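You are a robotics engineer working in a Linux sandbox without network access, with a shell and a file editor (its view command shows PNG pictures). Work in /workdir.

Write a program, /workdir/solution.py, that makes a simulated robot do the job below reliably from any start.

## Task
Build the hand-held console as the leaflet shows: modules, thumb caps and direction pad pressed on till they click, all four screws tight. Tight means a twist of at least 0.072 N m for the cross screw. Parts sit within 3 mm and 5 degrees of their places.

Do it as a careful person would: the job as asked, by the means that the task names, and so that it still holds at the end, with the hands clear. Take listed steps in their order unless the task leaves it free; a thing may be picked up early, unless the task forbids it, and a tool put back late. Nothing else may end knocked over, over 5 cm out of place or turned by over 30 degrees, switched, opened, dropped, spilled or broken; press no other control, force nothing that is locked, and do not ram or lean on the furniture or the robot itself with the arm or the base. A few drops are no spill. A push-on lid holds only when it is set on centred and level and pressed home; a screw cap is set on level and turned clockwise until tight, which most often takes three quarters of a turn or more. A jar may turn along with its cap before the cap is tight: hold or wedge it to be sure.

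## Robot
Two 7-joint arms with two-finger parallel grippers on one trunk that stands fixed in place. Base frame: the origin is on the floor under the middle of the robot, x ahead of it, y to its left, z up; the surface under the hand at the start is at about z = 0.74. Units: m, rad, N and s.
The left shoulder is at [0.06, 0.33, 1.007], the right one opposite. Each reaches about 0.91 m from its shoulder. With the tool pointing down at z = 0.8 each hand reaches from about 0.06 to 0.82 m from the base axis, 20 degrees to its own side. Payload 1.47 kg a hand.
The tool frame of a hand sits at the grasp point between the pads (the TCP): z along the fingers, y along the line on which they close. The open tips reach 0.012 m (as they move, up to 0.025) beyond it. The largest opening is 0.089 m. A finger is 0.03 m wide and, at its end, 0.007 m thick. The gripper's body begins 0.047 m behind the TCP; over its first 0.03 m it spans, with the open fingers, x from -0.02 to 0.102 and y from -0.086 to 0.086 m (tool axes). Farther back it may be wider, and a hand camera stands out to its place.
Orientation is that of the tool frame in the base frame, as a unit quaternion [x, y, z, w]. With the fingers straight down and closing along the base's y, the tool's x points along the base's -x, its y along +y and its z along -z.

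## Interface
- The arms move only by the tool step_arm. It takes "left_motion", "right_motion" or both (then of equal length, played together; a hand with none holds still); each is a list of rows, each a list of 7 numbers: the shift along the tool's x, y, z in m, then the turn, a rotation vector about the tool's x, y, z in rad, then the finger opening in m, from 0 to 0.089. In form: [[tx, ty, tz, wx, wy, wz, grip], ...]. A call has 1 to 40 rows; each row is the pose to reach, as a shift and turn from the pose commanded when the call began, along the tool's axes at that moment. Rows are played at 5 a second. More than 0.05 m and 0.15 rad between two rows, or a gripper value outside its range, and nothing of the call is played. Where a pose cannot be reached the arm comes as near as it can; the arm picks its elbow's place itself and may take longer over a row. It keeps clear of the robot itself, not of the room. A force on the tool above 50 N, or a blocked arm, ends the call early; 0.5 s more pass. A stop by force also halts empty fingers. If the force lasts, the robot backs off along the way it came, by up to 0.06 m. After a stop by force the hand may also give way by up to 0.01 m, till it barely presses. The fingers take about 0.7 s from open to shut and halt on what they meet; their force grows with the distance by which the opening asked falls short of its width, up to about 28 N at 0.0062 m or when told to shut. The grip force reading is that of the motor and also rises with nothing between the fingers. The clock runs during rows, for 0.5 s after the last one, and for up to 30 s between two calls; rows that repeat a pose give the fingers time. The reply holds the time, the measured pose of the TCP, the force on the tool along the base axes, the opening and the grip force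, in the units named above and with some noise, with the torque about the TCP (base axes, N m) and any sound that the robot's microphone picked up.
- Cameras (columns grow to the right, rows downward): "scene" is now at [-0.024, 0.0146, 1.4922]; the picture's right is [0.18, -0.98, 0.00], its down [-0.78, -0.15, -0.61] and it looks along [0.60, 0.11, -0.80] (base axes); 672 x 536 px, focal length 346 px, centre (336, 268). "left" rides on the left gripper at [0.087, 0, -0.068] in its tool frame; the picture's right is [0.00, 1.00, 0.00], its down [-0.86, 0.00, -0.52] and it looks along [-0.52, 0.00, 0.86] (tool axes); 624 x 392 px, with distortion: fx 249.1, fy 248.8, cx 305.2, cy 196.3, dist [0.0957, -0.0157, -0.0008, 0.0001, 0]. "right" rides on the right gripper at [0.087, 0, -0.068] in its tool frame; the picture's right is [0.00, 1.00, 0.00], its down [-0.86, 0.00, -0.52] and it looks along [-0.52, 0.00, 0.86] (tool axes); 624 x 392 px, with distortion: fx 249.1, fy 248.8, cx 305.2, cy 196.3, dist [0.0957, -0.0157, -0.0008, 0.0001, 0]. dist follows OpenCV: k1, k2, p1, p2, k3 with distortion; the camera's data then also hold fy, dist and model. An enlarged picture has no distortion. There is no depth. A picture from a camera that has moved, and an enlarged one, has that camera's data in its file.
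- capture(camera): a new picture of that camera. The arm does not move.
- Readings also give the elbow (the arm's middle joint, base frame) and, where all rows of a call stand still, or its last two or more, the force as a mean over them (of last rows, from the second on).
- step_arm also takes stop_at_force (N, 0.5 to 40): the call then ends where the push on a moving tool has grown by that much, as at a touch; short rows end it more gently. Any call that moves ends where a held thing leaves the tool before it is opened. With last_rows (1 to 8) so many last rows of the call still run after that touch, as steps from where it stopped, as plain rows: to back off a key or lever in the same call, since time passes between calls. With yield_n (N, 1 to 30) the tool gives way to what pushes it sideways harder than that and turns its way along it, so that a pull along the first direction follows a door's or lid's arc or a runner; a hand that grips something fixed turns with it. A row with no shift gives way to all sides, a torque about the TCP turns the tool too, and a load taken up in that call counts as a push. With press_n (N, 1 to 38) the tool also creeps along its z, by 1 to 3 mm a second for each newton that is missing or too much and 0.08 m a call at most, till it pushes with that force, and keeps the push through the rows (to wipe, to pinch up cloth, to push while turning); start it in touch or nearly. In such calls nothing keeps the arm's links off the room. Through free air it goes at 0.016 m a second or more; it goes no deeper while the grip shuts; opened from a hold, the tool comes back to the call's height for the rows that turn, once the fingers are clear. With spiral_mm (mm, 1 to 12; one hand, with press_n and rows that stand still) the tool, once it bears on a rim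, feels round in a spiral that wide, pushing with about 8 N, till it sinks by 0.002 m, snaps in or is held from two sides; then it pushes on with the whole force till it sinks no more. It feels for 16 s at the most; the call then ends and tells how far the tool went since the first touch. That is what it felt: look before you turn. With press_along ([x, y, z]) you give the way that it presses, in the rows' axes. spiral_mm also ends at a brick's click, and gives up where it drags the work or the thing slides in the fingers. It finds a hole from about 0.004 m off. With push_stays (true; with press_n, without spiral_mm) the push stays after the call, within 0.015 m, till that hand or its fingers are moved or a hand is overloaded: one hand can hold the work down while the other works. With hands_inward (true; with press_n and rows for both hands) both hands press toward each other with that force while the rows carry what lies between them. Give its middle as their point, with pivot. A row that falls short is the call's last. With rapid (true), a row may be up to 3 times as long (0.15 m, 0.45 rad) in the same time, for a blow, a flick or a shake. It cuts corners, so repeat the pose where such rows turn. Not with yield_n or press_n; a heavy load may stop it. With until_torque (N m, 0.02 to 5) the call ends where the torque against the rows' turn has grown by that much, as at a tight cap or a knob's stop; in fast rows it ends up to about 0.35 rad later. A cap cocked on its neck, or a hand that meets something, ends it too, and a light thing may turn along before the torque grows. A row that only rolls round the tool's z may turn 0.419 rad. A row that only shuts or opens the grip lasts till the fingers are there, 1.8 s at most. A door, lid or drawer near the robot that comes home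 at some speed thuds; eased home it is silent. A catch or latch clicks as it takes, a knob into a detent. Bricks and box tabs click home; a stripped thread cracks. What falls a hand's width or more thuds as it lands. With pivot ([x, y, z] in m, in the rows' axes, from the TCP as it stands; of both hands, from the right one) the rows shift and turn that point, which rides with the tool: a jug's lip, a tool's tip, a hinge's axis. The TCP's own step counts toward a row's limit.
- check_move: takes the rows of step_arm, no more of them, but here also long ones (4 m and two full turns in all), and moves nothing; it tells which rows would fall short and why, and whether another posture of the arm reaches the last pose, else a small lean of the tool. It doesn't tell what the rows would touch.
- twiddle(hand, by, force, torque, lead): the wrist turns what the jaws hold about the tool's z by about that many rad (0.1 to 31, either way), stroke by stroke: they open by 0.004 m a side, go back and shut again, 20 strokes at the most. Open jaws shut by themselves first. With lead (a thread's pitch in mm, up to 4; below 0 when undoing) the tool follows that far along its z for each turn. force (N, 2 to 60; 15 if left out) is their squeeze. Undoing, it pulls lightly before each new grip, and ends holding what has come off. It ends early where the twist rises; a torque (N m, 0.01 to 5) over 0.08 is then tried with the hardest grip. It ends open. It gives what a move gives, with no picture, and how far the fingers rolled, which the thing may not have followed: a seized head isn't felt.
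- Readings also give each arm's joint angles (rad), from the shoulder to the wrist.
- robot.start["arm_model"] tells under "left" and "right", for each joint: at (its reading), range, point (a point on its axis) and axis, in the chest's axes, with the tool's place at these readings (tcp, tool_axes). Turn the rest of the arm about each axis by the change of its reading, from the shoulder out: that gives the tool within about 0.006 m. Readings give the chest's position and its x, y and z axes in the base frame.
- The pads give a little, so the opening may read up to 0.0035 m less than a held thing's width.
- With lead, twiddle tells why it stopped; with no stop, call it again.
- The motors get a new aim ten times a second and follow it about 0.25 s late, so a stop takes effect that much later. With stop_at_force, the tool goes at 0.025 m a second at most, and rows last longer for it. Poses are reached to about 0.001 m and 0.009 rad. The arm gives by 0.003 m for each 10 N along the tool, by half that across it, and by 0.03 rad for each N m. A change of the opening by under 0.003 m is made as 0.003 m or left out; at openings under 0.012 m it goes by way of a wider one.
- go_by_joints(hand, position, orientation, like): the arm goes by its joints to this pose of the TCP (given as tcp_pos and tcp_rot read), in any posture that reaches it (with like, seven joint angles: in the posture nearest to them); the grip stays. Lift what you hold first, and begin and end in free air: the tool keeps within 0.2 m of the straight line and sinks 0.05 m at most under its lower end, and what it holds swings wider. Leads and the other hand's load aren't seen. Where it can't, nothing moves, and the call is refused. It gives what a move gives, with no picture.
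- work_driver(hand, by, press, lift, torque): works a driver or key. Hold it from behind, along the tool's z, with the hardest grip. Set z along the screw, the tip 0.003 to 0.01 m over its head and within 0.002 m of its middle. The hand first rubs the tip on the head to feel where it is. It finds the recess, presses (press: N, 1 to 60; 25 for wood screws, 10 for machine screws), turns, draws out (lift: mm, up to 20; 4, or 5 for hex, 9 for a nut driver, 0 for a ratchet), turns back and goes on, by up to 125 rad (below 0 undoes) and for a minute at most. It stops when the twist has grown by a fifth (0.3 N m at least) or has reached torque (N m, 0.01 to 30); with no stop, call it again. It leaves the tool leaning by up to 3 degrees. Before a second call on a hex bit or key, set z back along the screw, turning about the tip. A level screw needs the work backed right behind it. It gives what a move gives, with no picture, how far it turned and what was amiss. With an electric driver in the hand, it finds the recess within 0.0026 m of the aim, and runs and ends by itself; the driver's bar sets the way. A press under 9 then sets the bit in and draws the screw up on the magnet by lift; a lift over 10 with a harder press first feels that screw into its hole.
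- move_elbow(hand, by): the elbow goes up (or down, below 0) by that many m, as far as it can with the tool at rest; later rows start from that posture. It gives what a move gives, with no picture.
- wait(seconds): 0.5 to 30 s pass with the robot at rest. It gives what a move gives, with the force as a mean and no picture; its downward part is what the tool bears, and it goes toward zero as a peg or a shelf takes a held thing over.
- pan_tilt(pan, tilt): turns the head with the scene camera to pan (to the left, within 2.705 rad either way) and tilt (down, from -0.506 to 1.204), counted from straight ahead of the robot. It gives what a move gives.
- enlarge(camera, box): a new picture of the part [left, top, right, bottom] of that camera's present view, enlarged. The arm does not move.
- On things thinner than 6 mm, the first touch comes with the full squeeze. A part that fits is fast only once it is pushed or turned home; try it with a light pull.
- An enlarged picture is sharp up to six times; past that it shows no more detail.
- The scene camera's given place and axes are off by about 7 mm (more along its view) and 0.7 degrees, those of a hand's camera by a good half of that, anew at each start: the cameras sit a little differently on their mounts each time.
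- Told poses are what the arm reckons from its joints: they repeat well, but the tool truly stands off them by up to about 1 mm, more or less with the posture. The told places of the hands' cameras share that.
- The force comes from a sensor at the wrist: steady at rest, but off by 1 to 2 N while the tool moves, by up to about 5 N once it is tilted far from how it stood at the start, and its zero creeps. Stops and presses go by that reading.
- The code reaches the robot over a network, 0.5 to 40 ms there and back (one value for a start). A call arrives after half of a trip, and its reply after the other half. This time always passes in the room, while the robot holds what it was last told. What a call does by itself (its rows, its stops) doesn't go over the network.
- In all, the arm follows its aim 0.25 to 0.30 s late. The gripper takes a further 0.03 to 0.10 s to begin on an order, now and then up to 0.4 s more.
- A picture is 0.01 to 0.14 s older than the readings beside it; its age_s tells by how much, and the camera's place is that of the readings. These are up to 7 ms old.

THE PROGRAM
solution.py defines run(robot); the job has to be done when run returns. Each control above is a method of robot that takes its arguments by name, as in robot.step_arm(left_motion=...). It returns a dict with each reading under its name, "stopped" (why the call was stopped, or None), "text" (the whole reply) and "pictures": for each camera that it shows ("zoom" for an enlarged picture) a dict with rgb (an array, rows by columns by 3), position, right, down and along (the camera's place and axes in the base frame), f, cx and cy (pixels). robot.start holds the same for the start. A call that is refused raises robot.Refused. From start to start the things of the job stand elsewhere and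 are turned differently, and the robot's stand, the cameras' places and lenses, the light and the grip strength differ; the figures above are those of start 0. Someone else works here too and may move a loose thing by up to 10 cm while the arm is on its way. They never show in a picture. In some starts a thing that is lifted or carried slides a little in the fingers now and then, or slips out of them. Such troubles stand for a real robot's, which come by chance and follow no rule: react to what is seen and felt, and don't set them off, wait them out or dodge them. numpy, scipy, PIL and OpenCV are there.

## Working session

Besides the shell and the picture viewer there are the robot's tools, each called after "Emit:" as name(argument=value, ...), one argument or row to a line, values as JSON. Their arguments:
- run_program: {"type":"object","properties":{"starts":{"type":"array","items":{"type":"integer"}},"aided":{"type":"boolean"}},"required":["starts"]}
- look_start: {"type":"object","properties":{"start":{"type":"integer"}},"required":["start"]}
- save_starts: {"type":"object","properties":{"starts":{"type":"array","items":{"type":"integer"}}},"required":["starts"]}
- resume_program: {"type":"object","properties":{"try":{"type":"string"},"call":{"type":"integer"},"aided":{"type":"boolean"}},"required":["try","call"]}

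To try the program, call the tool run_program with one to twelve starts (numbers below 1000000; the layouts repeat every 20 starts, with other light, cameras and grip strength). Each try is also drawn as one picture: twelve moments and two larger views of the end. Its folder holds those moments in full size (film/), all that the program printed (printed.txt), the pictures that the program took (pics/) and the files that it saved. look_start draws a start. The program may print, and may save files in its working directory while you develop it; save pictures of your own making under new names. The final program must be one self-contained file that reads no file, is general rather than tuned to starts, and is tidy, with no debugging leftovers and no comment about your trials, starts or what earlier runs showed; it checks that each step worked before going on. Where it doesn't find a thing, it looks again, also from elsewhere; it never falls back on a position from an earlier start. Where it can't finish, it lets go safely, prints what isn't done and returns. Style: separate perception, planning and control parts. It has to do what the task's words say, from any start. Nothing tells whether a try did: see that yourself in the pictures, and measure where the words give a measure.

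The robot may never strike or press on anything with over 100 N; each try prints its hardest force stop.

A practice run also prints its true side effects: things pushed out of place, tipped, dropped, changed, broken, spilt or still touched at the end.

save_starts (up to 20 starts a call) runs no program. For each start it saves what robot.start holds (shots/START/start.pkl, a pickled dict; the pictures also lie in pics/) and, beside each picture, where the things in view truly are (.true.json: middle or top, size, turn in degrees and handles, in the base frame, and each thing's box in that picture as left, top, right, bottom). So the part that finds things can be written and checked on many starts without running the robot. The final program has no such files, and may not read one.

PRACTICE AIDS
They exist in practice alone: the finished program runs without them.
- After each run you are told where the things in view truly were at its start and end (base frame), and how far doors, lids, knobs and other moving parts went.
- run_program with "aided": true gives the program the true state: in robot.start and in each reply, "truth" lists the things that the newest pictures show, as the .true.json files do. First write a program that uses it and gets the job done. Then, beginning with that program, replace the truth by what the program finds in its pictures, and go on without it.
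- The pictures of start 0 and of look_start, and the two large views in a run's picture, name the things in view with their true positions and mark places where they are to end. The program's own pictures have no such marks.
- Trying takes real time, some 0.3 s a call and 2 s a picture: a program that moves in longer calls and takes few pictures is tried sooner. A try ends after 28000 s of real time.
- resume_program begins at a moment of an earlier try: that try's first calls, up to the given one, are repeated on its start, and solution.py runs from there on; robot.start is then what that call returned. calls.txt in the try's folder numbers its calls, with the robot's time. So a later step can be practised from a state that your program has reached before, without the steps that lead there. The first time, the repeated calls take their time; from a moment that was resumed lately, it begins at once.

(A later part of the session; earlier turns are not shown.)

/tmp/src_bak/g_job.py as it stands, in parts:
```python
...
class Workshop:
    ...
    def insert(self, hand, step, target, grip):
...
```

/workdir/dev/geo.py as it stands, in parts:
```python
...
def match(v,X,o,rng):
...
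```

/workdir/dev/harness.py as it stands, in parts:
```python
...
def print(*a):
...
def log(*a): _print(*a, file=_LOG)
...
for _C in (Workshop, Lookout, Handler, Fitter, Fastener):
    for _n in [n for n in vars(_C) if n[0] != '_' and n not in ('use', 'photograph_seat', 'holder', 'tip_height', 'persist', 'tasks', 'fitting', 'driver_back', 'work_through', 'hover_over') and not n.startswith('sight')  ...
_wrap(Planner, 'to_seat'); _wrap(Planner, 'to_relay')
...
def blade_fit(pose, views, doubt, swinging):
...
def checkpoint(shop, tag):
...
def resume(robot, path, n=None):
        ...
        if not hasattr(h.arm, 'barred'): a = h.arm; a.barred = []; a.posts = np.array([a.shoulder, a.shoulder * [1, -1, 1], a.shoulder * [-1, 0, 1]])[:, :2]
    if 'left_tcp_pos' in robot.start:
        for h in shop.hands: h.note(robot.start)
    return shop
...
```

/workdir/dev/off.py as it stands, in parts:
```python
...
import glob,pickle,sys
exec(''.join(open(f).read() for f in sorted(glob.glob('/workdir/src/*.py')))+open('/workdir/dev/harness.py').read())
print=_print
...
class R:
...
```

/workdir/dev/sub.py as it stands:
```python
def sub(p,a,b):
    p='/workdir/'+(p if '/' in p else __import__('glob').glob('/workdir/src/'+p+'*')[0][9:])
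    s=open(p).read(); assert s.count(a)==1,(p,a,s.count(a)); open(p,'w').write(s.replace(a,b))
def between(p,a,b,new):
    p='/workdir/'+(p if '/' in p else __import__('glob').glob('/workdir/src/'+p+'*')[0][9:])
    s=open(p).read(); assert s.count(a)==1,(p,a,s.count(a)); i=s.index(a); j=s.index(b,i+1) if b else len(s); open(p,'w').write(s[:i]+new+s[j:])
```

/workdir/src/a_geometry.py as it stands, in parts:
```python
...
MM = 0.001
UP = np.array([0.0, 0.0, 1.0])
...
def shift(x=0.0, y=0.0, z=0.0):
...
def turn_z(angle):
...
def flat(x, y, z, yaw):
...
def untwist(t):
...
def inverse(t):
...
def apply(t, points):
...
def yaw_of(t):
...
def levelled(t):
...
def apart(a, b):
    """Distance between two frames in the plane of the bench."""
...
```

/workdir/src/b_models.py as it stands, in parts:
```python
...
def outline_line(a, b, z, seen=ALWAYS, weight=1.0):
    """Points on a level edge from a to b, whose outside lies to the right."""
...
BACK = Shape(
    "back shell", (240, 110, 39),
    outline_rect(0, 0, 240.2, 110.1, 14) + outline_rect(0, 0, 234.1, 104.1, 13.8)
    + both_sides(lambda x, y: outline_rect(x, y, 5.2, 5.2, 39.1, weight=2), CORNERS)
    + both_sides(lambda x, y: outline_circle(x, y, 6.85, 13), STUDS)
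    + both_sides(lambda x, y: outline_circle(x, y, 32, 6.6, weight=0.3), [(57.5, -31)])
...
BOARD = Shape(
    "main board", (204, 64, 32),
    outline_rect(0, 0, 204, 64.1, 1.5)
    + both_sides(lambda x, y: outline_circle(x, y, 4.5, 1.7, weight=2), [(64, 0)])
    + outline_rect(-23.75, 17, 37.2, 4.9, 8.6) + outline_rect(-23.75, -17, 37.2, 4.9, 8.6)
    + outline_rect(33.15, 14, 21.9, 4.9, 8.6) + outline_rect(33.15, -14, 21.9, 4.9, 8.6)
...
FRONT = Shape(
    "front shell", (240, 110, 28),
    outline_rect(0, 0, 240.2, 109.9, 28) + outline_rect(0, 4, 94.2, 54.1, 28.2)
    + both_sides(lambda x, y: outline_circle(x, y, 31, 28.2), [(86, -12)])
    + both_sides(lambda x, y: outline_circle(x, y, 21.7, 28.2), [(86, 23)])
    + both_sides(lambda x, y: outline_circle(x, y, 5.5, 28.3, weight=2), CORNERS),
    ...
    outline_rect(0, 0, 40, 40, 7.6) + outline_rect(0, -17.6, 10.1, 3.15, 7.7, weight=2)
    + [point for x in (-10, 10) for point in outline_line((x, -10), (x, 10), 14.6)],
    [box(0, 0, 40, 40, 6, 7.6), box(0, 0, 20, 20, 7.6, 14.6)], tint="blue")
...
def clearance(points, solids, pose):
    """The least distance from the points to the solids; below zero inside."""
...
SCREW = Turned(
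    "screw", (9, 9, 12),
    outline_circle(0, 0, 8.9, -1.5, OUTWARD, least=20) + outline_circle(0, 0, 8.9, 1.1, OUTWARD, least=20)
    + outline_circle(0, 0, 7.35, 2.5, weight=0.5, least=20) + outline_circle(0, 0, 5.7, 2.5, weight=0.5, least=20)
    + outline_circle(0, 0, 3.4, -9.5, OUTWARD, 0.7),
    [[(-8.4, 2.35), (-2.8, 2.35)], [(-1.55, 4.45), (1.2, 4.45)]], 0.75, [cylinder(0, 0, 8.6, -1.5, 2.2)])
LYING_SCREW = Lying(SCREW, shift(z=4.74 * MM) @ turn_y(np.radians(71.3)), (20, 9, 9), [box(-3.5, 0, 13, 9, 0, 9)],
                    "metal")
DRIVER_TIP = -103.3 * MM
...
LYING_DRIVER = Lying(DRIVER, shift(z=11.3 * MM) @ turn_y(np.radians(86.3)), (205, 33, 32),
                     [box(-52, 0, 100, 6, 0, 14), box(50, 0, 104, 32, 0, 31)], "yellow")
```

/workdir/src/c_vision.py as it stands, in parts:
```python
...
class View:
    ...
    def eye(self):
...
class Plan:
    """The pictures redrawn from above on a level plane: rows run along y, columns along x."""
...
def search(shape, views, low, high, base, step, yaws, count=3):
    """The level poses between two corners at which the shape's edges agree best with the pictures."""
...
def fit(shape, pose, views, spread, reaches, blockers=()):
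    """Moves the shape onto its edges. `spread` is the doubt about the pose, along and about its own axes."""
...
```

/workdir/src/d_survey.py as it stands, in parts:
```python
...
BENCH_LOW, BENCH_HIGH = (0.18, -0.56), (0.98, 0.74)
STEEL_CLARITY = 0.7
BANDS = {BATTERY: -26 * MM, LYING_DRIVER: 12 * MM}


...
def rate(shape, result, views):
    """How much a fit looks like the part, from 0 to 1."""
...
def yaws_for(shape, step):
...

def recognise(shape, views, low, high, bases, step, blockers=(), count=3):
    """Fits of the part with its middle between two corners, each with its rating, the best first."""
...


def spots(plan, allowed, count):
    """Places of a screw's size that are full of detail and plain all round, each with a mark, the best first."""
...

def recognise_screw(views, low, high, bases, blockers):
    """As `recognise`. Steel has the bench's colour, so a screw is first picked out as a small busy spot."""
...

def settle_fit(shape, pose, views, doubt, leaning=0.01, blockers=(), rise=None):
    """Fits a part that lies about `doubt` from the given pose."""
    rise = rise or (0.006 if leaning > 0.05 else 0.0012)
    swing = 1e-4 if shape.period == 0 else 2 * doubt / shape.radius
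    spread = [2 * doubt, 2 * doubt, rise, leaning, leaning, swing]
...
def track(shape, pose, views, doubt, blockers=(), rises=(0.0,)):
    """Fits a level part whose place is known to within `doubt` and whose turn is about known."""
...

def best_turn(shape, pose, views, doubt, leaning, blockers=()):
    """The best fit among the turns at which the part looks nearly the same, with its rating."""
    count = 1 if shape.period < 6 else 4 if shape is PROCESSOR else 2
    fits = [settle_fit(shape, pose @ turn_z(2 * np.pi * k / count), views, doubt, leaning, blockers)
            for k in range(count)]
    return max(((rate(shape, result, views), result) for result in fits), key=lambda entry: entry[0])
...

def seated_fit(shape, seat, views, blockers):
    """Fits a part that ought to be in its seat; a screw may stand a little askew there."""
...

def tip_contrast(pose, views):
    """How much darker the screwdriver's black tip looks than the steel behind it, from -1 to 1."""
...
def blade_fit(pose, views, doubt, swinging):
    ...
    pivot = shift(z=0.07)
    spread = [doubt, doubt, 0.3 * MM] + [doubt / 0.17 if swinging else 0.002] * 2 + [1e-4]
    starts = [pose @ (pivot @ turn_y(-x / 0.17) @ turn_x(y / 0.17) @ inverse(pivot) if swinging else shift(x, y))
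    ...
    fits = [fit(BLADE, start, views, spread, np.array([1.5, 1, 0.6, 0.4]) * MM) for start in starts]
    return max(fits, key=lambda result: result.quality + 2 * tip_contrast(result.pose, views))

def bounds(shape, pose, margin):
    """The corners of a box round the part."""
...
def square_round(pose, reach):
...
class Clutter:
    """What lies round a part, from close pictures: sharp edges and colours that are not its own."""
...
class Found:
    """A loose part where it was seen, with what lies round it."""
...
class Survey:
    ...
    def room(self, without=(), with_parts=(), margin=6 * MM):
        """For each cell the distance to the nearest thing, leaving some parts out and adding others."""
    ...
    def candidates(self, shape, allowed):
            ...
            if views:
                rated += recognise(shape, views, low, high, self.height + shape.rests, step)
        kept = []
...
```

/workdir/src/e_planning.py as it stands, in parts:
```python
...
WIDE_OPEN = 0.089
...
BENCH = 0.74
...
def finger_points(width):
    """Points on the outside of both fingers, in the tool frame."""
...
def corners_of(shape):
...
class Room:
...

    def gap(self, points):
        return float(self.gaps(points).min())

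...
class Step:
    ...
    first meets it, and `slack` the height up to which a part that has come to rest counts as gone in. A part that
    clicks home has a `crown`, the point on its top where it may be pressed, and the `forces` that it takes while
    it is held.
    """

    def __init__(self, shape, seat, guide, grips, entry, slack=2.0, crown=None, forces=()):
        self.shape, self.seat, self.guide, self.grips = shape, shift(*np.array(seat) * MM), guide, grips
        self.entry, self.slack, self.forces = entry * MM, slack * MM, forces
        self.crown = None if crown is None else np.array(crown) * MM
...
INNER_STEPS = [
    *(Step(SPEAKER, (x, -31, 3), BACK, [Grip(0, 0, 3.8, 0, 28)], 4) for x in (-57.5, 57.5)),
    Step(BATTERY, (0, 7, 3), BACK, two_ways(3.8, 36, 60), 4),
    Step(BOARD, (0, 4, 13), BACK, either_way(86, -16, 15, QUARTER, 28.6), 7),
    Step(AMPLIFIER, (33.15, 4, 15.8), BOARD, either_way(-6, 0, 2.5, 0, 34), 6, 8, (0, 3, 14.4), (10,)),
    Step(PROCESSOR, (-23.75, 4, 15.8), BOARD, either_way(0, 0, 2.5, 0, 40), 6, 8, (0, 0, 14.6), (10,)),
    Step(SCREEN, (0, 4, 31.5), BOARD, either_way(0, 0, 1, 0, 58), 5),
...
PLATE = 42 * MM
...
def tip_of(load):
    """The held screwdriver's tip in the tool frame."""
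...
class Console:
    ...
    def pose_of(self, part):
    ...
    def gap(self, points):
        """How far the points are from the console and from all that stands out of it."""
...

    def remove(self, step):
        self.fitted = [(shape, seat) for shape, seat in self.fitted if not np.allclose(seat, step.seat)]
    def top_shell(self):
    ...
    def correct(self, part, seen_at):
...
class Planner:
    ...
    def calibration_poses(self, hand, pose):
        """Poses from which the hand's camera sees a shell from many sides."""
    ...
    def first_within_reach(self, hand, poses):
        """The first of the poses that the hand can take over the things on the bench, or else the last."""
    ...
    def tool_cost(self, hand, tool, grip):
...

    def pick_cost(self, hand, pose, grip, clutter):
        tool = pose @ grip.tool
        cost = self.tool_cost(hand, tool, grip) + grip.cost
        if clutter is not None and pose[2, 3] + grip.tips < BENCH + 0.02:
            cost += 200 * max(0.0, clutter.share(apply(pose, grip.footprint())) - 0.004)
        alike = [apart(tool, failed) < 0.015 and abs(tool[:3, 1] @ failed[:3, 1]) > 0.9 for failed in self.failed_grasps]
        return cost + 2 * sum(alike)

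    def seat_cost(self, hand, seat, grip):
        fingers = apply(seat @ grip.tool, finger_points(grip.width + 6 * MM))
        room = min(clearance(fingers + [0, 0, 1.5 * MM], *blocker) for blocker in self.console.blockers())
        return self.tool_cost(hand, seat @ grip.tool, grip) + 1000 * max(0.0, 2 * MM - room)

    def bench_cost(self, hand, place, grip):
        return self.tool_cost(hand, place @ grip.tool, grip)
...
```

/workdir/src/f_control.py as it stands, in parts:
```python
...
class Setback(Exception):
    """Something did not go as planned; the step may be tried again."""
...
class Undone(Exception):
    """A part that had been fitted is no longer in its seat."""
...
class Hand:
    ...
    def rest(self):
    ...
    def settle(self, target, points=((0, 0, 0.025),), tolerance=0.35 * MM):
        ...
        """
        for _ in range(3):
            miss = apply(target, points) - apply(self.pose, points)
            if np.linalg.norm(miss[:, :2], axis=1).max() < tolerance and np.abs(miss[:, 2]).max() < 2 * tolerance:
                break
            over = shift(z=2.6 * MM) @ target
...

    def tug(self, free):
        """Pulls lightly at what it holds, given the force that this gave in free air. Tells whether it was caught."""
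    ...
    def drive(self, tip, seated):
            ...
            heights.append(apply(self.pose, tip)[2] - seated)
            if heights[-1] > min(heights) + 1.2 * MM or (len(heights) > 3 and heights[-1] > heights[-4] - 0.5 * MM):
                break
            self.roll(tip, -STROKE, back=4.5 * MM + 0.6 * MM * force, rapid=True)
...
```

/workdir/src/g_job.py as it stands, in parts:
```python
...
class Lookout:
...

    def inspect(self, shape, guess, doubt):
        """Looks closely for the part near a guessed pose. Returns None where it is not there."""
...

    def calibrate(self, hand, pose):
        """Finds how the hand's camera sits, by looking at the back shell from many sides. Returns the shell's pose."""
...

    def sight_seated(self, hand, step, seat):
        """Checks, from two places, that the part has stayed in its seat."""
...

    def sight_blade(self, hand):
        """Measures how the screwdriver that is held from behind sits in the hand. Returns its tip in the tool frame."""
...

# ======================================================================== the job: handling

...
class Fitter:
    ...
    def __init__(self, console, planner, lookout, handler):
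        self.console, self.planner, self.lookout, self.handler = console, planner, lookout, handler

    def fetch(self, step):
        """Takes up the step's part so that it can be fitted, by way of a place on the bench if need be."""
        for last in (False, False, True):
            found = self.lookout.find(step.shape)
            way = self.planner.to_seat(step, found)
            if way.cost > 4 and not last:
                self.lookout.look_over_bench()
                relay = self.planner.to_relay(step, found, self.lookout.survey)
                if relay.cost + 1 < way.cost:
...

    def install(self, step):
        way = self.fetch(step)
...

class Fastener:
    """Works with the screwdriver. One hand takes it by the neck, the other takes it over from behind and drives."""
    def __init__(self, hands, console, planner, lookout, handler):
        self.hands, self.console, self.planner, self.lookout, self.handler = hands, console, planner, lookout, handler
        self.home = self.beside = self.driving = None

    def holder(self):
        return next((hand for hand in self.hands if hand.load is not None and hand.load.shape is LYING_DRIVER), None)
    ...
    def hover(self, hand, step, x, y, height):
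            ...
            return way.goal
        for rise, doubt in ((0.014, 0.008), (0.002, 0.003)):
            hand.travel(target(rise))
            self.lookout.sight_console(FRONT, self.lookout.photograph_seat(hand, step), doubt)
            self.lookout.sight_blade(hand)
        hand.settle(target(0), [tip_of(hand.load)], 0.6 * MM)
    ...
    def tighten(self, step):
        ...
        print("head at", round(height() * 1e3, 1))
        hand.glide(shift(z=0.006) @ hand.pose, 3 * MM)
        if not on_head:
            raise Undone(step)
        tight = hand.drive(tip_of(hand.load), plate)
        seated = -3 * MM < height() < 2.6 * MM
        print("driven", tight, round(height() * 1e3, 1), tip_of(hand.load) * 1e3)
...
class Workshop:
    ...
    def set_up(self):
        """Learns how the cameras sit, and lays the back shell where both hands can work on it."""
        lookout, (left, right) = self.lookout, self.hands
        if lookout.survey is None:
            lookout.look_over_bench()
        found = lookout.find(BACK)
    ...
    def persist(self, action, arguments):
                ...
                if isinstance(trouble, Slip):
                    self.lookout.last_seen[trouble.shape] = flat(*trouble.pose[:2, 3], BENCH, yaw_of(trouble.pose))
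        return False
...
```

```bash
cd /workdir; sed -n 84,99p src/a_geometry.py; cat > /tmp/e.py <<'E'
import sys; sys.path.insert(0,'dev')
from sub import *
sub('b_','''    + [point for x in (-10, 10) for point in outline_line((x, -10), (x, 10), 14.6)],''',
'''    + [point for fin in np.linspace(-9.475, 9.475, 6) for x in (fin - 0.525, fin + 0.525)
       for point in outline_line((x, -10), (x, 10), 14.6, weight=0.3)],''')
sub('d_','STEEL_CLARITY = 0.7\n','STEEL_CLARITY = 0.7\nLEVEL, ASKEW = 0.01, 0.25\n')
between('d_','def recognise(shape','def spots(','''def leaning_of(shape, astray=False):
    """How far from level the part may lie."""
    return ASKEW if shape is BOARD or (astray and not isinstance(shape, Lying)) else LEVEL


def recognise(shape, views, low, high, bases, step, leaning):
    """Fits of the part with its middle between two corners, each with its rating, the best first."""
    if shape is LYING_SCREW:
        rated = [entry for base in bases for entry in recognise_screw(views, low, high, base)]
    else:
        turns = () if leaning == LEVEL else (turn_x,) if shape is BOARD else (turn_x, turn_y)
        tilts = [np.eye(4)] + [shift(z=-0.004) @ turn(side * 0.28) for turn in turns for side in (-1, 1)]
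        places = [entry for base in bases for entry in search(shape, views, low, high, base, step, yaws_for(shape, step))]
        fits = [settle_fit(shape, place @ tilt, views, 2 * step, leaning)
                for _, place in sorted(places, key=lambda entry: -entry[0])[:12] for tilt in tilts]
        rated = [(rate(shape, result, views), result) for result in fits]
    return sorted(rated, key=lambda entry: -entry[0])


''')
between('d_','def recognise_screw','def settle_fit','''def recognise_screw(views, low, high, base):
    """Rated fits of a screw. Steel has the bench's colour, so it is first picked out as a small busy spot."""
    plan = Plan(views, low - 0.014, high + 0.014, base + 4 * MM, 0.3 * MM)
    rated = []
    for mark, point in spots(plan, True, 2) if plan.valid.any() else []:
        starts = search(LYING_SCREW, views, point[:2] - 4.5 * MM, point[:2] + 4.5 * MM, base, 0.2 * MM,
                        np.arange(48) * np.pi / 24, 4)
        fits = [settle_fit(LYING_SCREW, start, views, 0.5 * MM) for _, start in starts]
        rated += [(rate(LYING_SCREW, result, views) * min(1.0, mark / 0.35) ** 2, result) for result in fits]
    return rated


''')
sub('d_','def settle_fit(shape, pose, views, doubt, leaning=0.01, blockers=(), rise=None):','def settle_fit(shape, pose, views, doubt, leaning=LEVEL, blockers=()):')
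sub('d_','    rise = rise or (0.006 if leaning > 0.05 else 0.0012)\n','    rise = 0.006 if leaning > 0.05 else 0.0012\n')
sub('d_','def best_turn(shape, pose, views, doubt, leaning, blockers=()):','def best_turn(shape, pose, views, doubt, leaning):')
sub('d_','''    fits = [settle_fit(shape, pose @ turn_z(2 * np.pi * k / count), views, doubt, leaning, blockers)
            for k in range(count)]''','''    fits = [settle_fit(shape, pose @ turn_z(2 * np.pi * k / count), views, doubt, leaning) for k in range(count)]''')
sub('d_','self.height + shape.rests, step)','self.height + shape.rests, step, leaning_of(shape))')
between('d_','def seated_fit','def tip_contrast','''def seated_fit(shape, seat, views, blockers, slack):
    """Fits a part that ought to be in its seat, or up to `slack` over it; a screw may stand a little askew there."""
    leaning, swing = 0.08 if shape is SCREW else 0.03, 1e-4 if shape.period == 0 else 0.05
    starts = ([shift(z=z) for z in np.arange(0, slack, 1.5 * MM)]
              + [shift(x * MM, y * MM) for x, y in ((1.5, 0), (-1.5, 0), (0, 1.5), (0, -1.5))])
    return max((fit(shape, seat @ start, views, [0.003, 0.003, 0.001, leaning, leaning, swing],
                    np.array([2, 1.2, 0.7, 0.4]) * MM, blockers) for start in starts), key=lambda result: result.quality)


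''')
sub('d_','''    return max(fits, key=lambda result: result.quality + 2 * tip_contrast(result.pose, views))''',
'''    tip = shift(z=DRIVER_TIP)
    return max(fits, key=lambda result: result.quality + 2 * tip_contrast(result.pose, views)
               - 20 * np.linalg.norm((result.pose @ tip - pose @ tip)[:3, 3]))''')

sub('e_','''        cost = self.tool_cost(hand, tool, grip) + grip.cost
        if clutter''','''        cost = self.tool_cost(hand, tool, grip) + grip.cost
        if np.isfinite(cost):
            cost += self.cramp(tool, grip.opening)
        if clutter''')
between('e_','    def seat_cost','    def bench_cost','''    def seat_cost(self, hand, seat, grip):
        return self.tool_cost(hand, seat @ grip.tool, grip) + self.cramp(seat @ grip.tool, grip.width + 6 * MM)

''')
sub('e_','    def pick_cost(self','''    def cramp(self, tool, opening):
        """The cost of fingers that come too near to the parts of the console."""
        fingers = apply(tool, finger_points(opening)) + 1.5 * MM * UP
        if self.console.gap(fingers) > 2 * MM:
            return 0.0
        return 1000 * max(0.0, 2 * MM - min(clearance(fingers, *blocker) for blocker in self.console.blockers()))

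    def pick_cost(self''')
sub('e_','''    def remove(self, step):''','''    def beneath(self, pose, margin=0.0):
        """Whether the console stands under this place, or within the margin of it."""
        return self.gap([(*pose[:2, 3], BENCH + 0.025)]) < margin

    def holds(self, part, pose):
        """Whether such a part has been fitted about there."""
        return any(shape is part.body and apart(self.pose @ seat, pose) < 7 * MM for shape, seat in self.fitted)

    def remove(self, step):''')
sub('e_','''    def gap(self, points):
        """How far the points are from the console''','''    def gap(self, points):
        """How far the points are from the console''')

between('g_','    def inspect(self','    def calibrate(','''    def inspect(self, shape, guess, doubt, astray=False):
        """Looks closely for the part near a guessed pose. Returns None where it is not there.

        A part that has gone `astray` may lie askew, in the console or on top of something; that takes two looks.
        """
        area = square_round(shift(z=0.025 * astray) @ guess, shape.radius + doubt)
        hand = self.hover_over(area.mean(axis=0), max(0.19, 1.9 * (shape.radius + doubt)))
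        if hand is None:
            return None
        step, leaning = float(np.clip(shape.radius / 60, 0.35 * MM, 1.5 * MM)), leaning_of(shape, astray)
        wide = hand.photograph(area, step / 2, 2)
        rests = shape.rests if hand.calibrated else np.linspace(-0.008, 0.008, 4)
        if astray:
            rests = np.array([0, PLATE]) if shape is LYING_SCREW else np.linspace(0, PLATE, 8)
            hand.travel(self.planner.first_within_reach(
                hand, [hand.pose @ shift(*aside) for aside in ((0, 0.045), (0, -0.045), (0.04, 0))]))
            wide += hand.photograph(area, step / 2, 2)
        rated = recognise(shape, wide, guess[:2, 3] - doubt, guess[:2, 3] + doubt, hand.bench + rests, step, leaning)
        poses = [result.pose for rating, result in rated if rating > 0.3 and not self.console.holds(shape, result.pose)]
        if not poses:
            return None
        views = hand.photograph(bounds(shape, poses[0], 0.004), 0.15 * MM, 3) + (wide if astray else [])
        rating, result = best_turn(shape, poses[0], views, step, leaning)
        if rating < 0.55:
            return None
        on_bench = not self.console.beneath(result.pose)
        return Found(shape, result.pose, Clutter(wide, shape, result.pose, hand.bench) if on_bench else None)

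    def find_console(self):
        """Looks for the console round its last place, first from afar and then closely. A fallen part may hide it."""
        shell = self.console.top_shell()
        before = self.console.pose_of(shell)
        guesses = search(shell, self.survey.views, before[:2, 3] - 0.13, before[:2, 3] + 0.13, before[2, 3], 2.5 * MM,
                         yaw_of(before) + np.arange(-1.5, 1.5, 0.02), 2)
        for _, guess in guesses[:1] + [(0, levelled(before))] + guesses[1:]:
            hand = self.hover_over(guess[:3, 3], 0.26)
            if hand is not None:
                views = hand.photograph(bounds(shell, guess, 0.025), 0.3 * MM, 3)
                result = track(shell, guess, views, 0.025, self.console.blockers(but=shell))
                if result.quality > 0.55:
                    self.console.correct(shell, result.pose)
                    break

    def search_console(self, shape):
        """Looks for a part that has fallen into the console or onto it."""
        looks = (self.inspect(shape, self.console.pose @ shift(x), 0.052, astray=True) for x in (0, -0.078, 0.078))
        return next(filter(None, looks), None) if self.console.fitted else None

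    def find_again(self, shape, place):
        """Looks for a part that has lain, or has left the fingers, about there."""
        place = flat(*place[:2, 3], BENCH, yaw_of(place))
        found = None if self.console.beneath(place) else self.inspect(shape, place, 0.03)
        found = found or self.inspect(shape, place, 0.035, astray=True)
        return found or (self.search_console(shape) if self.console.beneath(place, 0.03) else None)

    def find_on_bench(self, shape):
        """Looks over the bench, with the head turned several ways, until a close look confirms the part."""
        for pan in (-0.15, 0.35, 0.1):
            for guess in self.candidates(shape)[:3]:
                found = self.inspect(shape, guess, 0.045 if shape is BACK else 0.028)
                if found is not None:
                    view = self.survey.views[0]
                    if shape.radius > 0.012:
                        self.landmarks.append((view.told, apply(inverse(view.camera), guess[:3, 3]), found.pose[:3, 3]))
                    return found
                self.refuted.append((shape, guess))
            self.look_over_bench(pan)
        return None

    def find(self, shape):
        """Finds a loose part, wherever it is."""
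        place = self.last_seen.pop(shape, None)
        found = None if place is None else self.find_again(shape, place)
        if found is None:
            if place is not None or (shape is LYING_SCREW and any(kind is not shape for kind, _ in self.taken)):
                self.look_over_bench()
            found = self.find_on_bench(shape) or self.search_console(shape)
        if found is None:
            raise Setback(f"no {shape.name} is to be seen")
        return found

''')
between('g_','    def sight_seated','    def sight_blade','''    def sight_seated(self, hand, step):
        """Looks from two places whether the part is in its seat. Returns its pose, or else None."""
        console, body = self.console, step.shape.body
        tool, views = hand.pose, []
        hand.opening = WIDE_OPEN
        for backs in ((0,), (0.07, 0.04, 0.02, -0.03)):
            hand.travel(self.planner.first_within_reach(hand, [shift(z=0.015) @ tool @ shift(-back) for back in backs]))
            views += hand.photograph(bounds(body, console.pose @ step.seat, 0.03), most=2)
        if body is not FRONT:
            blockers = console.blockers(but=step.guide) + [(body.solids, console.pose @ step.seat)]
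            guide = track(step.guide, levelled(console.pose_of(step.guide)), views, 0.008, blockers)
            if guide.quality < 0.45:
                return None
            console.correct(step.guide, guide.pose)
        result = seated_fit(body, console.pose @ step.seat, views, console.blockers(), step.slack)
        miss = untwist(inverse(console.pose @ step.seat) @ result.pose)
        print("seated", body.name, miss * 1e3, round(result.quality, 2))
        level = miss[2] < step.slack + 1 * MM and np.linalg.norm(miss[3:5]) < (0.2 if body is SCREW else 0.07)
        return result.pose if result.quality > 0.5 and level and np.linalg.norm(miss[:2]) < 2.8 * MM else None

    def recheck_seat(self, step):
        """Looks whether a part that was last seen near its seat has ended in it. Returns the hand that looked, and the pose."""
        seat, place = self.console.pose @ step.seat, self.last_seen.get(step.shape)
        if place is None or apart(place, seat) > 0.04:
            return None, None
        hand = self.hover_over(seat[:3, 3], max(0.17, 1.7 * step.shape.radius))
        return hand, None if hand is None else self.sight_seated(hand, step)

''')
between('g_','    def sight_blade','# ======================================================================== the job: handling','''    def sight_blade(self, hand, doubt=6 * MM):
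        """Measures how the screwdriver that is held from behind sits in the hand."""
        own = hand.load.hold @ LYING_DRIVER.own
        views = hand.photograph(square_round(hand.pose @ own @ shift(z=DRIVER_TIP), 0.025), 0.1 * MM)
        result = blade_fit(hand.pose @ own, views, doubt, swinging=True)
        if result.quality < 0.5:
            raise Setback("the screwdriver does not sit in the fingers as it should")
        hand.load.hold = inverse(hand.pose) @ result.pose @ inverse(LYING_DRIVER.own)


''')
sub('g_','''        self.console, self.planner, self.lookout, self.handler = console, planner, lookout, handler

    def fetch''','''        self.console, self.planner, self.lookout, self.handler = console, planner, lookout, handler
        self.snaps_before = {}

    def snaps(self):
        return sum(hand.snaps for hand in self.planner.hands)

    def unclicked(self, step):
        return bool(step.forces) and self.snaps() == self.snaps_before[step]

    def fetch''')
between('g_','    def install(self','class Fastener','''    def bring(self, step):
        """Fetches the part and leaves it in its seat. Returns the hand and the part's pose."""
        way = self.fetch(step)
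        hand, seat = way.hand, inverse(self.console.pose) @ way.goal
        self.snaps_before[step] = self.snaps()
        across = (seat @ way.grip.tool)[:3, 1]
        nudges = [shift(*(x * np.cross(UP, across) + y * across) * MM) for x, y in self.NUDGES]
        if not any(self.lower(hand, step, self.offer(hand, step, nudge @ seat)) for nudge in nudges):
            hand.arm.barred.append(hand.pose)
            raise Setback(f"the {step.shape.name} does not go into its place")
        if self.unclicked(step):
            hand.press(step.forces)
        pose = self.lookout.last_seen[step.shape] = hand.pose @ hand.load.hold
        hand.let_go(way.grip.width + 7 * MM)
        hand.withdraw()
        return hand, pose

    def install(self, step):
        """Fits the step's part. One that an earlier try has left in its seat stays there, unless it would not click."""
        hand, pose = self.lookout.recheck_seat(step) if step in self.snaps_before else (None, None)
        if pose is None:
            hand, pose = self.bring(step)
        if self.unclicked(step):
            self.press_home(hand, step, pose)
        if self.unclicked(step):
            del self.snaps_before[step]
            raise Setback(f"the {step.shape.name} does not click home")
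        if self.lookout.sight_seated(hand, step) is None:
            raise Setback(f"the {step.shape.name} does not sit in its place")
        self.console.fitted.append((step.shape.body, step.seat))
        self.lookout.last_seen.pop(step.shape)


''')
sub('g_','''        self.home = self.beside = self.driving = None
''','''        self.home = self.beside = self.driving = None
        self.begun = set()
''')
sub('g_','''        for rise, doubt in ((0.014, 0.008), (0.002, 0.003)):
            hand.travel(target(rise))
            self.lookout.sight_console(FRONT, self.lookout.photograph_seat(hand, step), doubt)
            self.lookout.sight_blade(hand)''','''        for rise, doubt, play in ((0.014, 0.008, 6 * MM), (0.002, 0.003, 0)):
            hand.travel(target(rise))
            self.lookout.sight_console(FRONT, self.lookout.photograph_seat(hand, step), doubt)
            self.lookout.sight_blade(hand, play)''')
sub('g_','''        hand.glide(shift(z=0.006) @ hand.pose, 3 * MM)
        if not on_head:
            raise Undone(step)
        tight = hand.drive(tip_of(hand.load), plate)
        seated = -3 * MM < height() < 2.6 * MM''','''        beside = height() < 2.5 * MM and step not in self.begun
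        hand.glide(shift(z=0.006) @ hand.pose, 3 * MM)
        if not on_head:
            raise Undone(step)
        if beside:
            raise Setback("the screwdriver's tip misses the screw")
        self.begun.add(step)
        tight = hand.drive(tip_of(hand.load), plate)
        seated = height() < 2.6 * MM''')
sub('g_','''                    self.lookout.last_seen[trouble.shape] = flat(*trouble.pose[:2, 3], BENCH, yaw_of(trouble.pose))''',
'''                    self.lookout.last_seen[trouble.shape] = trouble.pose''')
sub('g_','''        lookout, (left, right) = self.lookout, self.hands
''','''        lookout, (left, right) = self.lookout, self.hands
        self.console.pose, self.console.fitted = None, []
''')
sub('d_','''    spread = [doubt, doubt, 0.3 * MM] + [doubt / 0.17 if swinging else 0.002] * 2 + [1e-4]''',
'''    play = doubt + 1.5 * MM
    spread = [play, play, 0.3 * MM] + [play / 0.17 if swinging else 0.002] * 2 + [1e-4]''')
sub('f_','''            if heights[-1] > min(heights) + 1.2 * MM or (len(heights) > 3 and heights[-1] > heights[-4] - 0.5 * MM):
                break''','''            stalled = len(heights) > 3 and heights[-1] > heights[-4] - 0.5 * MM
            if stalled or not -7 * MM < heights[-1] < min(heights) + 1.2 * MM:
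                break''')
E
python3 /tmp/e.py; grep -n "blockers(but=shape)" src/g_job.py
```

```text
def levelled(t):
    return flat(*t[:3, 3], yaw_of(t))


def spun(pose, toward):
    """The pose turned about its own z until its x points as near as can be along the given direction."""
    x, y, _ = np.asarray(toward) @ pose[:3, :3]
    return pose @ turn_z(np.arctan2(y, x))


def apart(a, b):
    """Distance between two frames in the plane of the bench."""
    return float(np.linalg.norm(a[:2, 3] - b[:2, 3]))

176:        blockers = self.console.blockers(but=shape)
188:        blockers = self.console.blockers(but=shape)
```

```bash
cd /workdir; sed -i 's/blockers = self.console.blockers(but=shape)/blockers = self.console.blockers()/' src/g_job.py
python3 - <<'E'
import sys; sys.path.insert(0,'dev')
from sub import *
sub('dev/harness.py',"    if 'left_tcp_pos' in robot.start:","    if not hasattr(shop.fitter, 'snaps_before'): shop.fitter.snaps_before = {}; shop.fastener.begun = set()\n    if 'left_tcp_pos' in robot.start:")
sub('dev/harness.py',"('use', 'photograph_seat',","('use', 'snaps', 'unclicked', 'photograph_seat',")
E
cat > dev/m4.py <<'E'
def main(robot):
    shop = resume(robot, '049_start1/ck_5.pkl')
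    step = INNER_STEPS[5]; f = shop.fitter
    way = f.fetch(step); hand = way.hand; seat = inverse(shop.console.pose) @ way.goal
    log('MARK fetched', shop.robot.n); checkpoint(shop, 'f')
    def trial(dx, dy, **opt):
        target = f.offer(hand, step, seat) @ shift(dx * MM, dy * MM)
        hand.rest()
        hand.settle(shift(z=step.entry + 0.0025) @ target, apply(hand.load.hold, corners_of(step.shape)[::2] * 0.7), 0.25 * MM)
        hand.feel_down(0.01); hand.rest()
        def rel(): return (inverse(target @ shift(-dx * MM, -dy * MM)) @ hand.pose)[:3, 3] * 1e3
        a = rel(); out = []
        if opt:
            hand.play([np.zeros(6)] * 7, **opt); out += [rel(), hand.force, hand.text[-200:] if 0 else '']
        else:
            for force in (6, 10):
                hand.play([np.zeros(6)] * 7, press_n=force); out += [rel(), hand.force, (hand.moment @ hand.pose[:3, :3])[:2] * 1e3]
        print('seated trial', dx, dy, a, *out)
        hand.glide(shift(z=0.008) @ hand.pose, 1 * MM)
    for dx, dy in ((0, 0), (0.7, 0), (-0.7, 0), (1.4, 0), (-1.4, 0), (0, 0.7), (0, -0.7), (0, 1.3)):
        trial(dx, dy)
    trial(1.8, 0, press_n=10, spiral_mm=3)
    trial(0, 0, press_n=10, spiral_mm=3)
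    trial(-1.4, 1.2, press_n=18, spiral_mm=3)
E
./mk m4; ./sm 049_start1 | sed -n 6,7p | cut -c1-100
```

```text
328:T 5 amplifier module;sb 6.47;seat -0.29 -0.1 -0.09 0.94;ck 351
398:T 6 processor module;sb 5.81;468:!the processor module does not click home;509:!the processor mo
```

Emit:
resume_program(
  try="049_start1",
  call=351,
)

```text
start 1: the program ran to its end; ended at 518 s after 111 calls; force stops 0; side effects: hand module is still touched; picture: runs/050_start1/film.png
truly, at the start (base frame, m): beige back shell middle [0.572, 0.199, 0.76], turned -85.0 degrees; silver flat battery middle [0.568, -0.144, 0.745], turned -102.0 degrees; green main board middle [0.699, 0.168, 0.77], turned -96.0 degrees; black screen middle [0.715, 0.398, 0.757], turned -88.0 degrees; teal front shell middle [0.604, 0.471, 0.754], turned 90.0 degrees; round speaker middle [0.502, -0.144, 0.744], turned 49.0 degrees; round speaker middle [0.596, -0.274, 0.744], turned 82.0 degrees; blue processor module middle [0.406, 0.185, 0.747], turned -146.0 degrees; red amplifier module middle [0.395, -0.17, 0.747], turned 154.0 degrees; black thumb cap middle [0.576, -0.038, 0.748], turned 74.0 degrees; black thumb cap middle [0.297, -0.178, 0.748], turned -53.0 degrees; orange direction pad middle [0.659, -0.207, 0.747], turned 99.0 degrees; cross screw middle [0.551, -0.082, 0.744], turned -97.0 degrees; cross screw middle [0.48, -0.227, 0.744], turned -100.0 degrees; cross screw middle [0.529, 0.033, 0.744], turned -155.0 degrees; cross screw middle [0.637, -0.329, 0.744], turned -132.0 degrees
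truly, at the end (base frame, m): beige back shell middle [0.321, 0.011, 0.76], turned -85.0 degrees; silver flat battery middle [0.329, 0.011, 0.748], turned -85.0 degrees; green main board middle [0.334, 0.012, 0.775], turned -89.0 degrees; black screen middle [0.715, 0.398, 0.757], turned -88.0 degrees; teal front shell middle [0.604, 0.471, 0.754], turned 90.0 degrees; round speaker middle [0.295, -0.049, 0.747], turned 24.0 degrees; round speaker middle [0.286, 0.066, 0.747], turned 86.0 degrees; blue processor module middle [0.333, 0.035, 0.776], turned -87.0 degrees; red amplifier module middle [0.334, -0.02, 0.769], turned -89.0 degrees; black thumb cap middle [0.576, -0.038, 0.748], turned 74.0 degrees; black thumb cap middle [0.297, -0.178, 0.748], turned -53.0 degrees; orange direction pad middle [0.659, -0.207, 0.747], turned 99.0 degrees; cross screw middle [0.551, -0.082, 0.744], turned -97.0 degrees; cross screw middle [0.48, -0.227, 0.744], turned -100.0 degrees; cross screw middle [0.529, 0.033, 0.744], turned -155.0 degrees; cross screw middle [0.637, -0.329, 0.744], turned -132.0 degrees
sight_console < offer < trial < main < run Setback('the console is no longer where it was')
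```

```bash
cd /workdir; grep "seated trial\|MARK" runs/050_start1/log.txt | tr -s ' '; n=$(grep -n "seated trial" runs/050_start1/log.txt | tail -1 | cut -d: -f1); ./ln 050_start1 $((n-12)) $((n+4)) 170
```

```text
MARK fetched 377
seated trial 0 0 [ 0.86 -0.53 -6.06] [ 1.05 -0.31 -5.26] [-2.1 -0.7 6.1] [ -7.46 -30.68] [ 1.71 0.25 -4.97] [-1.8 -1.9 8.8] [ 7.47 31.02]
seated trial 0.7 0 [ 1.18 -0.02 -6.06] [ 1.26 0.3 -5.57] [-2.2 -0.9 5.8] [ -9.19 -10.75] [ 1.49 1.12 -5.28] [-1.8 -2.2 9.5] [19.6 10.94]
seated trial -0.7 0 [-0.1 -0.66 -6.26] [ 0.45 -0.1 -4.97] [-1.8 -0.7 5.7] [ -9.25 -10.64] [ 0.65 -0.07 -3.77] [-3. -2.5 9.8] [40.82 -7.08]
seated trial 1.4 0 [ 1.19 -0.66 -8.09] [ 1.87 -0.32 -7.59] [-1.7 -1.6 5.8] [-38.94 -31.37] [ 1.94 -0. -6.39] [-1.5 -1.5 9.1] [-27.26 -61.37]
 #439 t498 step r 2x[57.44 2.79 1.08 1.59 5.85 37.44 32.] p [327.2 33.5 832.6] F [-0.4 0. -0.5] M [0. -50. 10.] w39.8 g18 
 #440 t500 step r 4x[0.22 1.15 37.05 -1.02 5.66 4.87 32.] sf5 p [328. 34.4 796.] F [-0.5 -0.1 -0.3] M [20. -70. 10.] w39.8 g18 
 held_fit processor module [441] (326.9 34.9 768.3 yaw -87.5 tilt 0.5) q0.97 s108 moved [0.05 -0. -0.05 -0.26 0.17 1.17]
 settle_fit main board [437, 438, 442, 443] (327.8 10.8 754.6 yaw -87.3 tilt 0.5) q0.60 s187 moved [-0.19 -0. 0.66 -2.26 0.39 0.37]
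 #444 t501 step r 2x[0 32.] p [327.9 34.5 796.2] F [-0.3 0.1 -0.4] M [-10. -40. 0.] w39.8 g18 
 #445 t502 step r 2x[0.9 -0.01 2.51 2.56 -4.02 -3.65 32.] p [328. 35.8 794.5] F [-1.1 -0.1 1.7] M [20. -60. 10.] w39.8 g18 
 #446 t503 step r 2x[-0.37 -0.18 0.79 2.54 -4.02 -2.2 32.] p [328.2 35.7 794.] F [-1. -0.6 3.3] M [10. -50. 0.] w39.8 g18 
 #447 t504 step r 2x[-0.25 -0.38 0.3 0.95 3.07 4.79 32.] p [327.3 34.9 793.7] F [-1. -0.3 2.8] M [0. -50. 10.] w39.8 g17 
 #448 t505 step r 17x[-0.09 0.11 10. 0. 0. 0. 32.] sf3.0 p [327.3 35.1 793.3] F [-0.4 0.2 0.8] M [10. -70. 10.] w39.8 g18 STOP5
 #449 t506 step r 2x[0 32.] p [327.3 35.1 793.3] F [-0.5 0. 0.5] M [20. -70. 10.] w39.8 g18 
 #450 t508 step r 7x[0 32.] {pn6} p [327.6 35.8 792.8] F [-1.7 -1.6 5.8] M [-30. -40. -10.] w39.8 g18 
 #451 t510 step r 7x[0 32.] {pn10} p [327.9 35.9 791.6] F [-1.5 -1.5 9.1] M [-60. -30. 20.] w39.8 g18 
seated trial 1.4 0 [1.19 -0.66 -8.09] [1.87 -0.32 -7.59] [-1.7 -1.6 5.8] [-38.94 -31.37] [1.94 -0. -6.39] [-1.5 -1.5 9.1] [-27.26 -61.37]
 #452 t512 step r 8x[0.12 -0.08 -8. 0. 0. 0. 32.] p [327.1 34.5 794.2] F [-0.3 -0.1 -1.2] M [0. -50. 10.] w39.8 g18 
> offer right processor module (-23.8 4.0 15.8 yaw 0.0) [290s]
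 #453 t513 step r 3x[0.54 -0.59 -39.74 0. 0. 0. 32.] p [327.5 34.8 834.8] F [-0.4 0.2 -0.8] M [-30. -50. 10.] w39.8 g18 
 #454 t514 step r 3x[-60.78 0.41 0.05 -0.35 -1.23 -0.85 32.] p [329.5 -26.3 833.2] F [-0.6 -0.4 -0.4] M [60. -80. 10.] w39.8 g18 
```

```bash
cd /workdir; cat > dev/m4.py <<'E'
def main(robot):
    shop = resume(robot, '050_start1/ck_f.pkl')
    step = INNER_STEPS[5]; f = shop.fitter; hand = shop.hands[1]; seat = step.seat
    dx, dy, force, sp = map(float, open('/workdir/dev/ck.txt').read().split())
    target = f.offer(hand, step, seat) @ shift(dx * MM, dy * MM)
    hand.rest()
    hand.settle(shift(z=step.entry + 0.0025) @ target, apply(hand.load.hold, corners_of(step.shape)[::2] * 0.7), 0.25 * MM)
    hand.feel_down(0.01); hand.rest()
    def rel(): return (inverse(target @ shift(-dx * MM, -dy * MM)) @ hand.pose)[:3, 3] * 1e3
    a = rel()
    hand.play([np.zeros(6)] * 7, press_n=force, spiral_mm=sp)
    print('trial', dx, dy, a, rel(), hand.force, hand.snaps, [l for l in hand.text.split('\n') if not re.match(r'(time|left_|right_|chest|head pan|truth)', l)])
    hand.rest(); print(rel(), hand.force)
    hand.play([np.zeros(6)] * 7, press_n=18, yield_n=1); print(rel(), hand.force, hand.snaps)
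    hand.play([np.zeros(6)] * 7, press_n=24, yield_n=1); print(rel(), hand.force, hand.snaps)
    shop.lookout.sight_load(hand)
E
echo "1.5 0 12 2.5" > dev/ck.txt; ./mk m4
```

```text
(no output)
```

Emit:
resume_program(
  try="050_start1",
  call=377,
)

```text
start 1: the program ran to its end; ended at 472 s after 20 calls; force stops 0; side effects: hand main is still touched; hand module is still touched; picture: runs/051_start1/film.png
truly, at the start (base frame, m): beige back shell middle [0.572, 0.199, 0.76], turned -85.0 degrees; silver flat battery middle [0.568, -0.144, 0.745], turned -102.0 degrees; green main board middle [0.699, 0.168, 0.77], turned -96.0 degrees; black screen middle [0.715, 0.398, 0.757], turned -88.0 degrees; teal front shell middle [0.604, 0.471, 0.754], turned 90.0 degrees; round speaker middle [0.502, -0.144, 0.744], turned 49.0 degrees; round speaker middle [0.596, -0.274, 0.744], turned 82.0 degrees; blue processor module middle [0.406, 0.185, 0.747], turned -146.0 degrees; red amplifier module middle [0.395, -0.17, 0.747], turned 154.0 degrees; black thumb cap middle [0.576, -0.038, 0.748], turned 74.0 degrees; black thumb cap middle [0.297, -0.178, 0.748], turned -53.0 degrees; orange direction pad middle [0.659, -0.207, 0.747], turned 99.0 degrees; cross screw middle [0.551, -0.082, 0.744], turned -97.0 degrees; cross screw middle [0.48, -0.227, 0.744], turned -100.0 degrees; cross screw middle [0.529, 0.033, 0.744], turned -155.0 degrees; cross screw middle [0.637, -0.329, 0.744], turned -132.0 degrees
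truly, at the end (base frame, m): beige back shell middle [0.324, 0.013, 0.76], turned -86.0 degrees; green main board middle [0.328, 0.013, 0.769], turned -86.0 degrees; black screen middle [0.715, 0.398, 0.757], turned -88.0 degrees; teal front shell middle [0.604, 0.471, 0.754], turned 90.0 degrees; round speaker middle [0.298, -0.047, 0.747], turned 23.0 degrees; round speaker middle [0.289, 0.069, 0.747], turned 86.0 degrees; blue processor module middle [0.326, 0.037, 0.763], turned -86.0 degrees; red amplifier module middle [0.33, -0.02, 0.763], turned -86.0 degrees; black thumb cap middle [0.576, -0.038, 0.748], turned 74.0 degrees; black thumb cap middle [0.297, -0.178, 0.748], turned -53.0 degrees; orange direction pad middle [0.659, -0.207, 0.747], turned 99.0 degrees; cross screw middle [0.551, -0.082, 0.744], turned -97.0 degrees; cross screw middle [0.529, 0.033, 0.744], turned -155.0 degrees; screw block middle [0.654, -0.035, 0.747], turned -90.0 degrees; board trestle middle [0.699, 0.168, 0.747], turned -96.0 degrees; black memory chip middle [0.524, 0.68, 0.745], turned 0.0 degrees
trial 1.5 0.0 [ 1.87 -0.09 -6.3 ] [-0.72  2.4  -0.14] [-1.3 -0.3  8.5] 1 ["right joints allow a turn about the tool's z of: [4.538, -3.142]", 'the right tool went since the first touch: [0.002, -0.0035, -0.0058]']
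[-0.73  2.5  -0.14] [-1.2 -0.4  8.4]
[-0.75  2.81  0.96] [-0.9 -0.8 16.4] 2
[-0.44  2.67  3.86] [-0.1  0.4 22.4] 2
```

```bash
cd /workdir; python3 - <<'E'
import sys; sys.path.insert(0,'dev')
from sub import *
sub('e_','''    clicks home has a `crown`, the point on its top where it may be pressed, and the `forces` that it takes while
    it is held.
    """

    def __init__(self, shape, seat, guide, grips, entry, slack=2.0, crown=None, forces=()):''','''    clicks home has a `crown`, the point on its top where it may be pressed, and the `forces` that it takes while
    it is held. A `snug` one has to be felt into its sockets.
    """

    def __init__(self, shape, seat, guide, grips, entry, slack=2.0, crown=None, forces=(), snug=False):''')
sub('e_','self.entry, self.slack, self.forces = entry * MM, slack * MM, forces','self.entry, self.slack, self.forces, self.snug = entry * MM, slack * MM, forces, snug')
sub('e_','6, 8, (0, 3, 14.4), (10,)),','6, 3.5, (0, 3, 14.4), (17, 21), True),')
sub('e_','6, 8, (0, 0, 14.6), (10,)),','6, 3.5, (0, 0, 14.6), (17, 21), True),')
sub('f_','''    def tug(self, free):''','''    def feel_in(self):
        """Feels round in a small spiral until what it holds sinks in, and pushes that on."""
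        self.play([np.zeros(6)] * 7, press_n=12, spiral_mm=2.5)

    def tug(self, free):''')
sub('g_','''        for _ in range(3):
            before = short()
            hand.feel_down(before + (-0.003 if step.shape is FRONT else 0.0015), *((1.5, 0.4 * MM) if is_screw else ()))
            hand.rest()''','''        for attempt in range(3):
            before = short()
            if not (step.snug and attempt):
                hand.feel_down(before + (-0.003 if step.shape is FRONT else 0.0015), *((1.5, 0.4 * MM) if is_screw else ()))
            if step.snug:
                hand.feel_in()
            hand.rest()''')
E
cat dev/off.py | head -40
```

```text
"""offline: exec this, then shop=ck('035*/ck_11.pkl')"""
import os; os.makedirs('/tmp/off',exist_ok=True); os.chdir('/tmp/off')
import glob,pickle,sys
exec(''.join(open(f).read() for f in sorted(glob.glob('/workdir/src/*.py')))+open('/workdir/dev/harness.py').read())
print=_print
log=lambda *a: None
class R:
    Refused=RuntimeError
    def __init__(s,k=0): s.start=pickle.load(open(f'/workdir/shots/{k}/start.pkl','rb'))
def ck(p): return restore(R(),glob.glob('/workdir/runs/'+p)[0])
```

```bash
cd /workdir; ls shots/7 shots/7/pics; cat > /tmp/b.py <<'E'
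exec(open('/workdir/dev/off.py').read())
import json
for k in range(20):
    r=R(k); shop=Workshop(r)
    t=json.load(open(glob.glob(f'/workdir/shots/{k}/pics/*scene.true.json')[0]))
    t=t if isinstance(t,list) else t.get('things',t)
    b=[x for x in t if 'back shell' in x['name']][0]
    pose=flat(*b['middle'][:2],BENCH,np.radians(b.get('turn',b.get('turned',b.get('turn_deg',0)))))
    shop.lookout.room.foot=flat(0.8,0.1,BENCH,0)
    print(k,b['middle'][:2],[len(shop.planner.calibration_poses(h,pose)) for h in shop.hands],end=' | ')
print(b)
E
python3 /tmp/b.py
```

```text
shots/7:
pics
start.pkl

shots/7/pics:
000_left.json
000_left.png
000_left.true.json
000_right.json
000_right.png
000_right.true.json
000_scene.json
000_scene.png
000_scene.true.jsonTraceback (most recent call last):
  File "/tmp/b.py", line 8, in <module>
    pose=flat(*b['middle'][:2],BENCH,np.radians(b.get('turn',b.get('turned',b.get('turn_deg',0)))))
               ~^^^^^^^^^^
KeyError: 'middle'
```

```bash
cd /workdir; python3 -c "
import json;t=json.load(open('shots/7/pics/000_scene.true.json'));print(str(t)[:400])"
```

```text
{'time_s': 0.0, 'things': [{'name': 'beige back shell', 'centre': [0.611, 0.173, 0.76], 'size': [0.24, 0.11, 0.04], 'yaw': -85.0, 'tilt': 0, 'foot_top_z': [0.74, 0.78], 'box': [307, 253, 374, 289]}, {'name': 'silver flat battery', 'centre': [0.572, -0.184, 0.745], 'size': [0.06, 0.036, 0.009], 'yaw': -147.0, 'tilt': 0, 'foot_top_z': [0.74, 0.749], 'box': [429, 293, 448, 311]}, {'name': 'green main
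```

```bash
cd /workdir; sed -i "s/b\['middle'\]/b['centre']/g; s/b.get('turn',b.get('turned',b.get('turn_deg',0)))/b['yaw']/; s/^print(b)//" /tmp/b.py; python3 /tmp/b.py; ./mk m1
```

```text
0 [0.573, 0.107] [7, 7] | 1 [0.572, 0.199] [7, 7] | 2 [0.42, 0.087] [7, 7] | 3 [0.391, 0.192] [7, 7] | 4 [0.39, 0.203] [7, 7] | 5 [0.629, -0.032] [7, 7] | 6 [0.566, 0.094] [7, 7] | 7 [0.611, 0.173] [7, 7] | 8 [0.566, 0.117] [7, 7] | 9 [0.451, 0.111] [7, 7] | 10 [0.564, 0.065] [7, 7] | 11 [0.581, 0.092] [7, 7] | 12 [0.571, 0.073] [7, 7] | 13 [0.614, 0.165] [7, 7] | 14 [0.564, 0.065] [7, 7] | 15 [0.475, 0.231] [7, 7] | 16 [0.628, -0.042] [7, 7] | 17 [0.576, 0.028] [7, 7] | 18 [0.678, 0.112] [7, 6] | 19 [0.56, 0.169] [7, 7] | 
```

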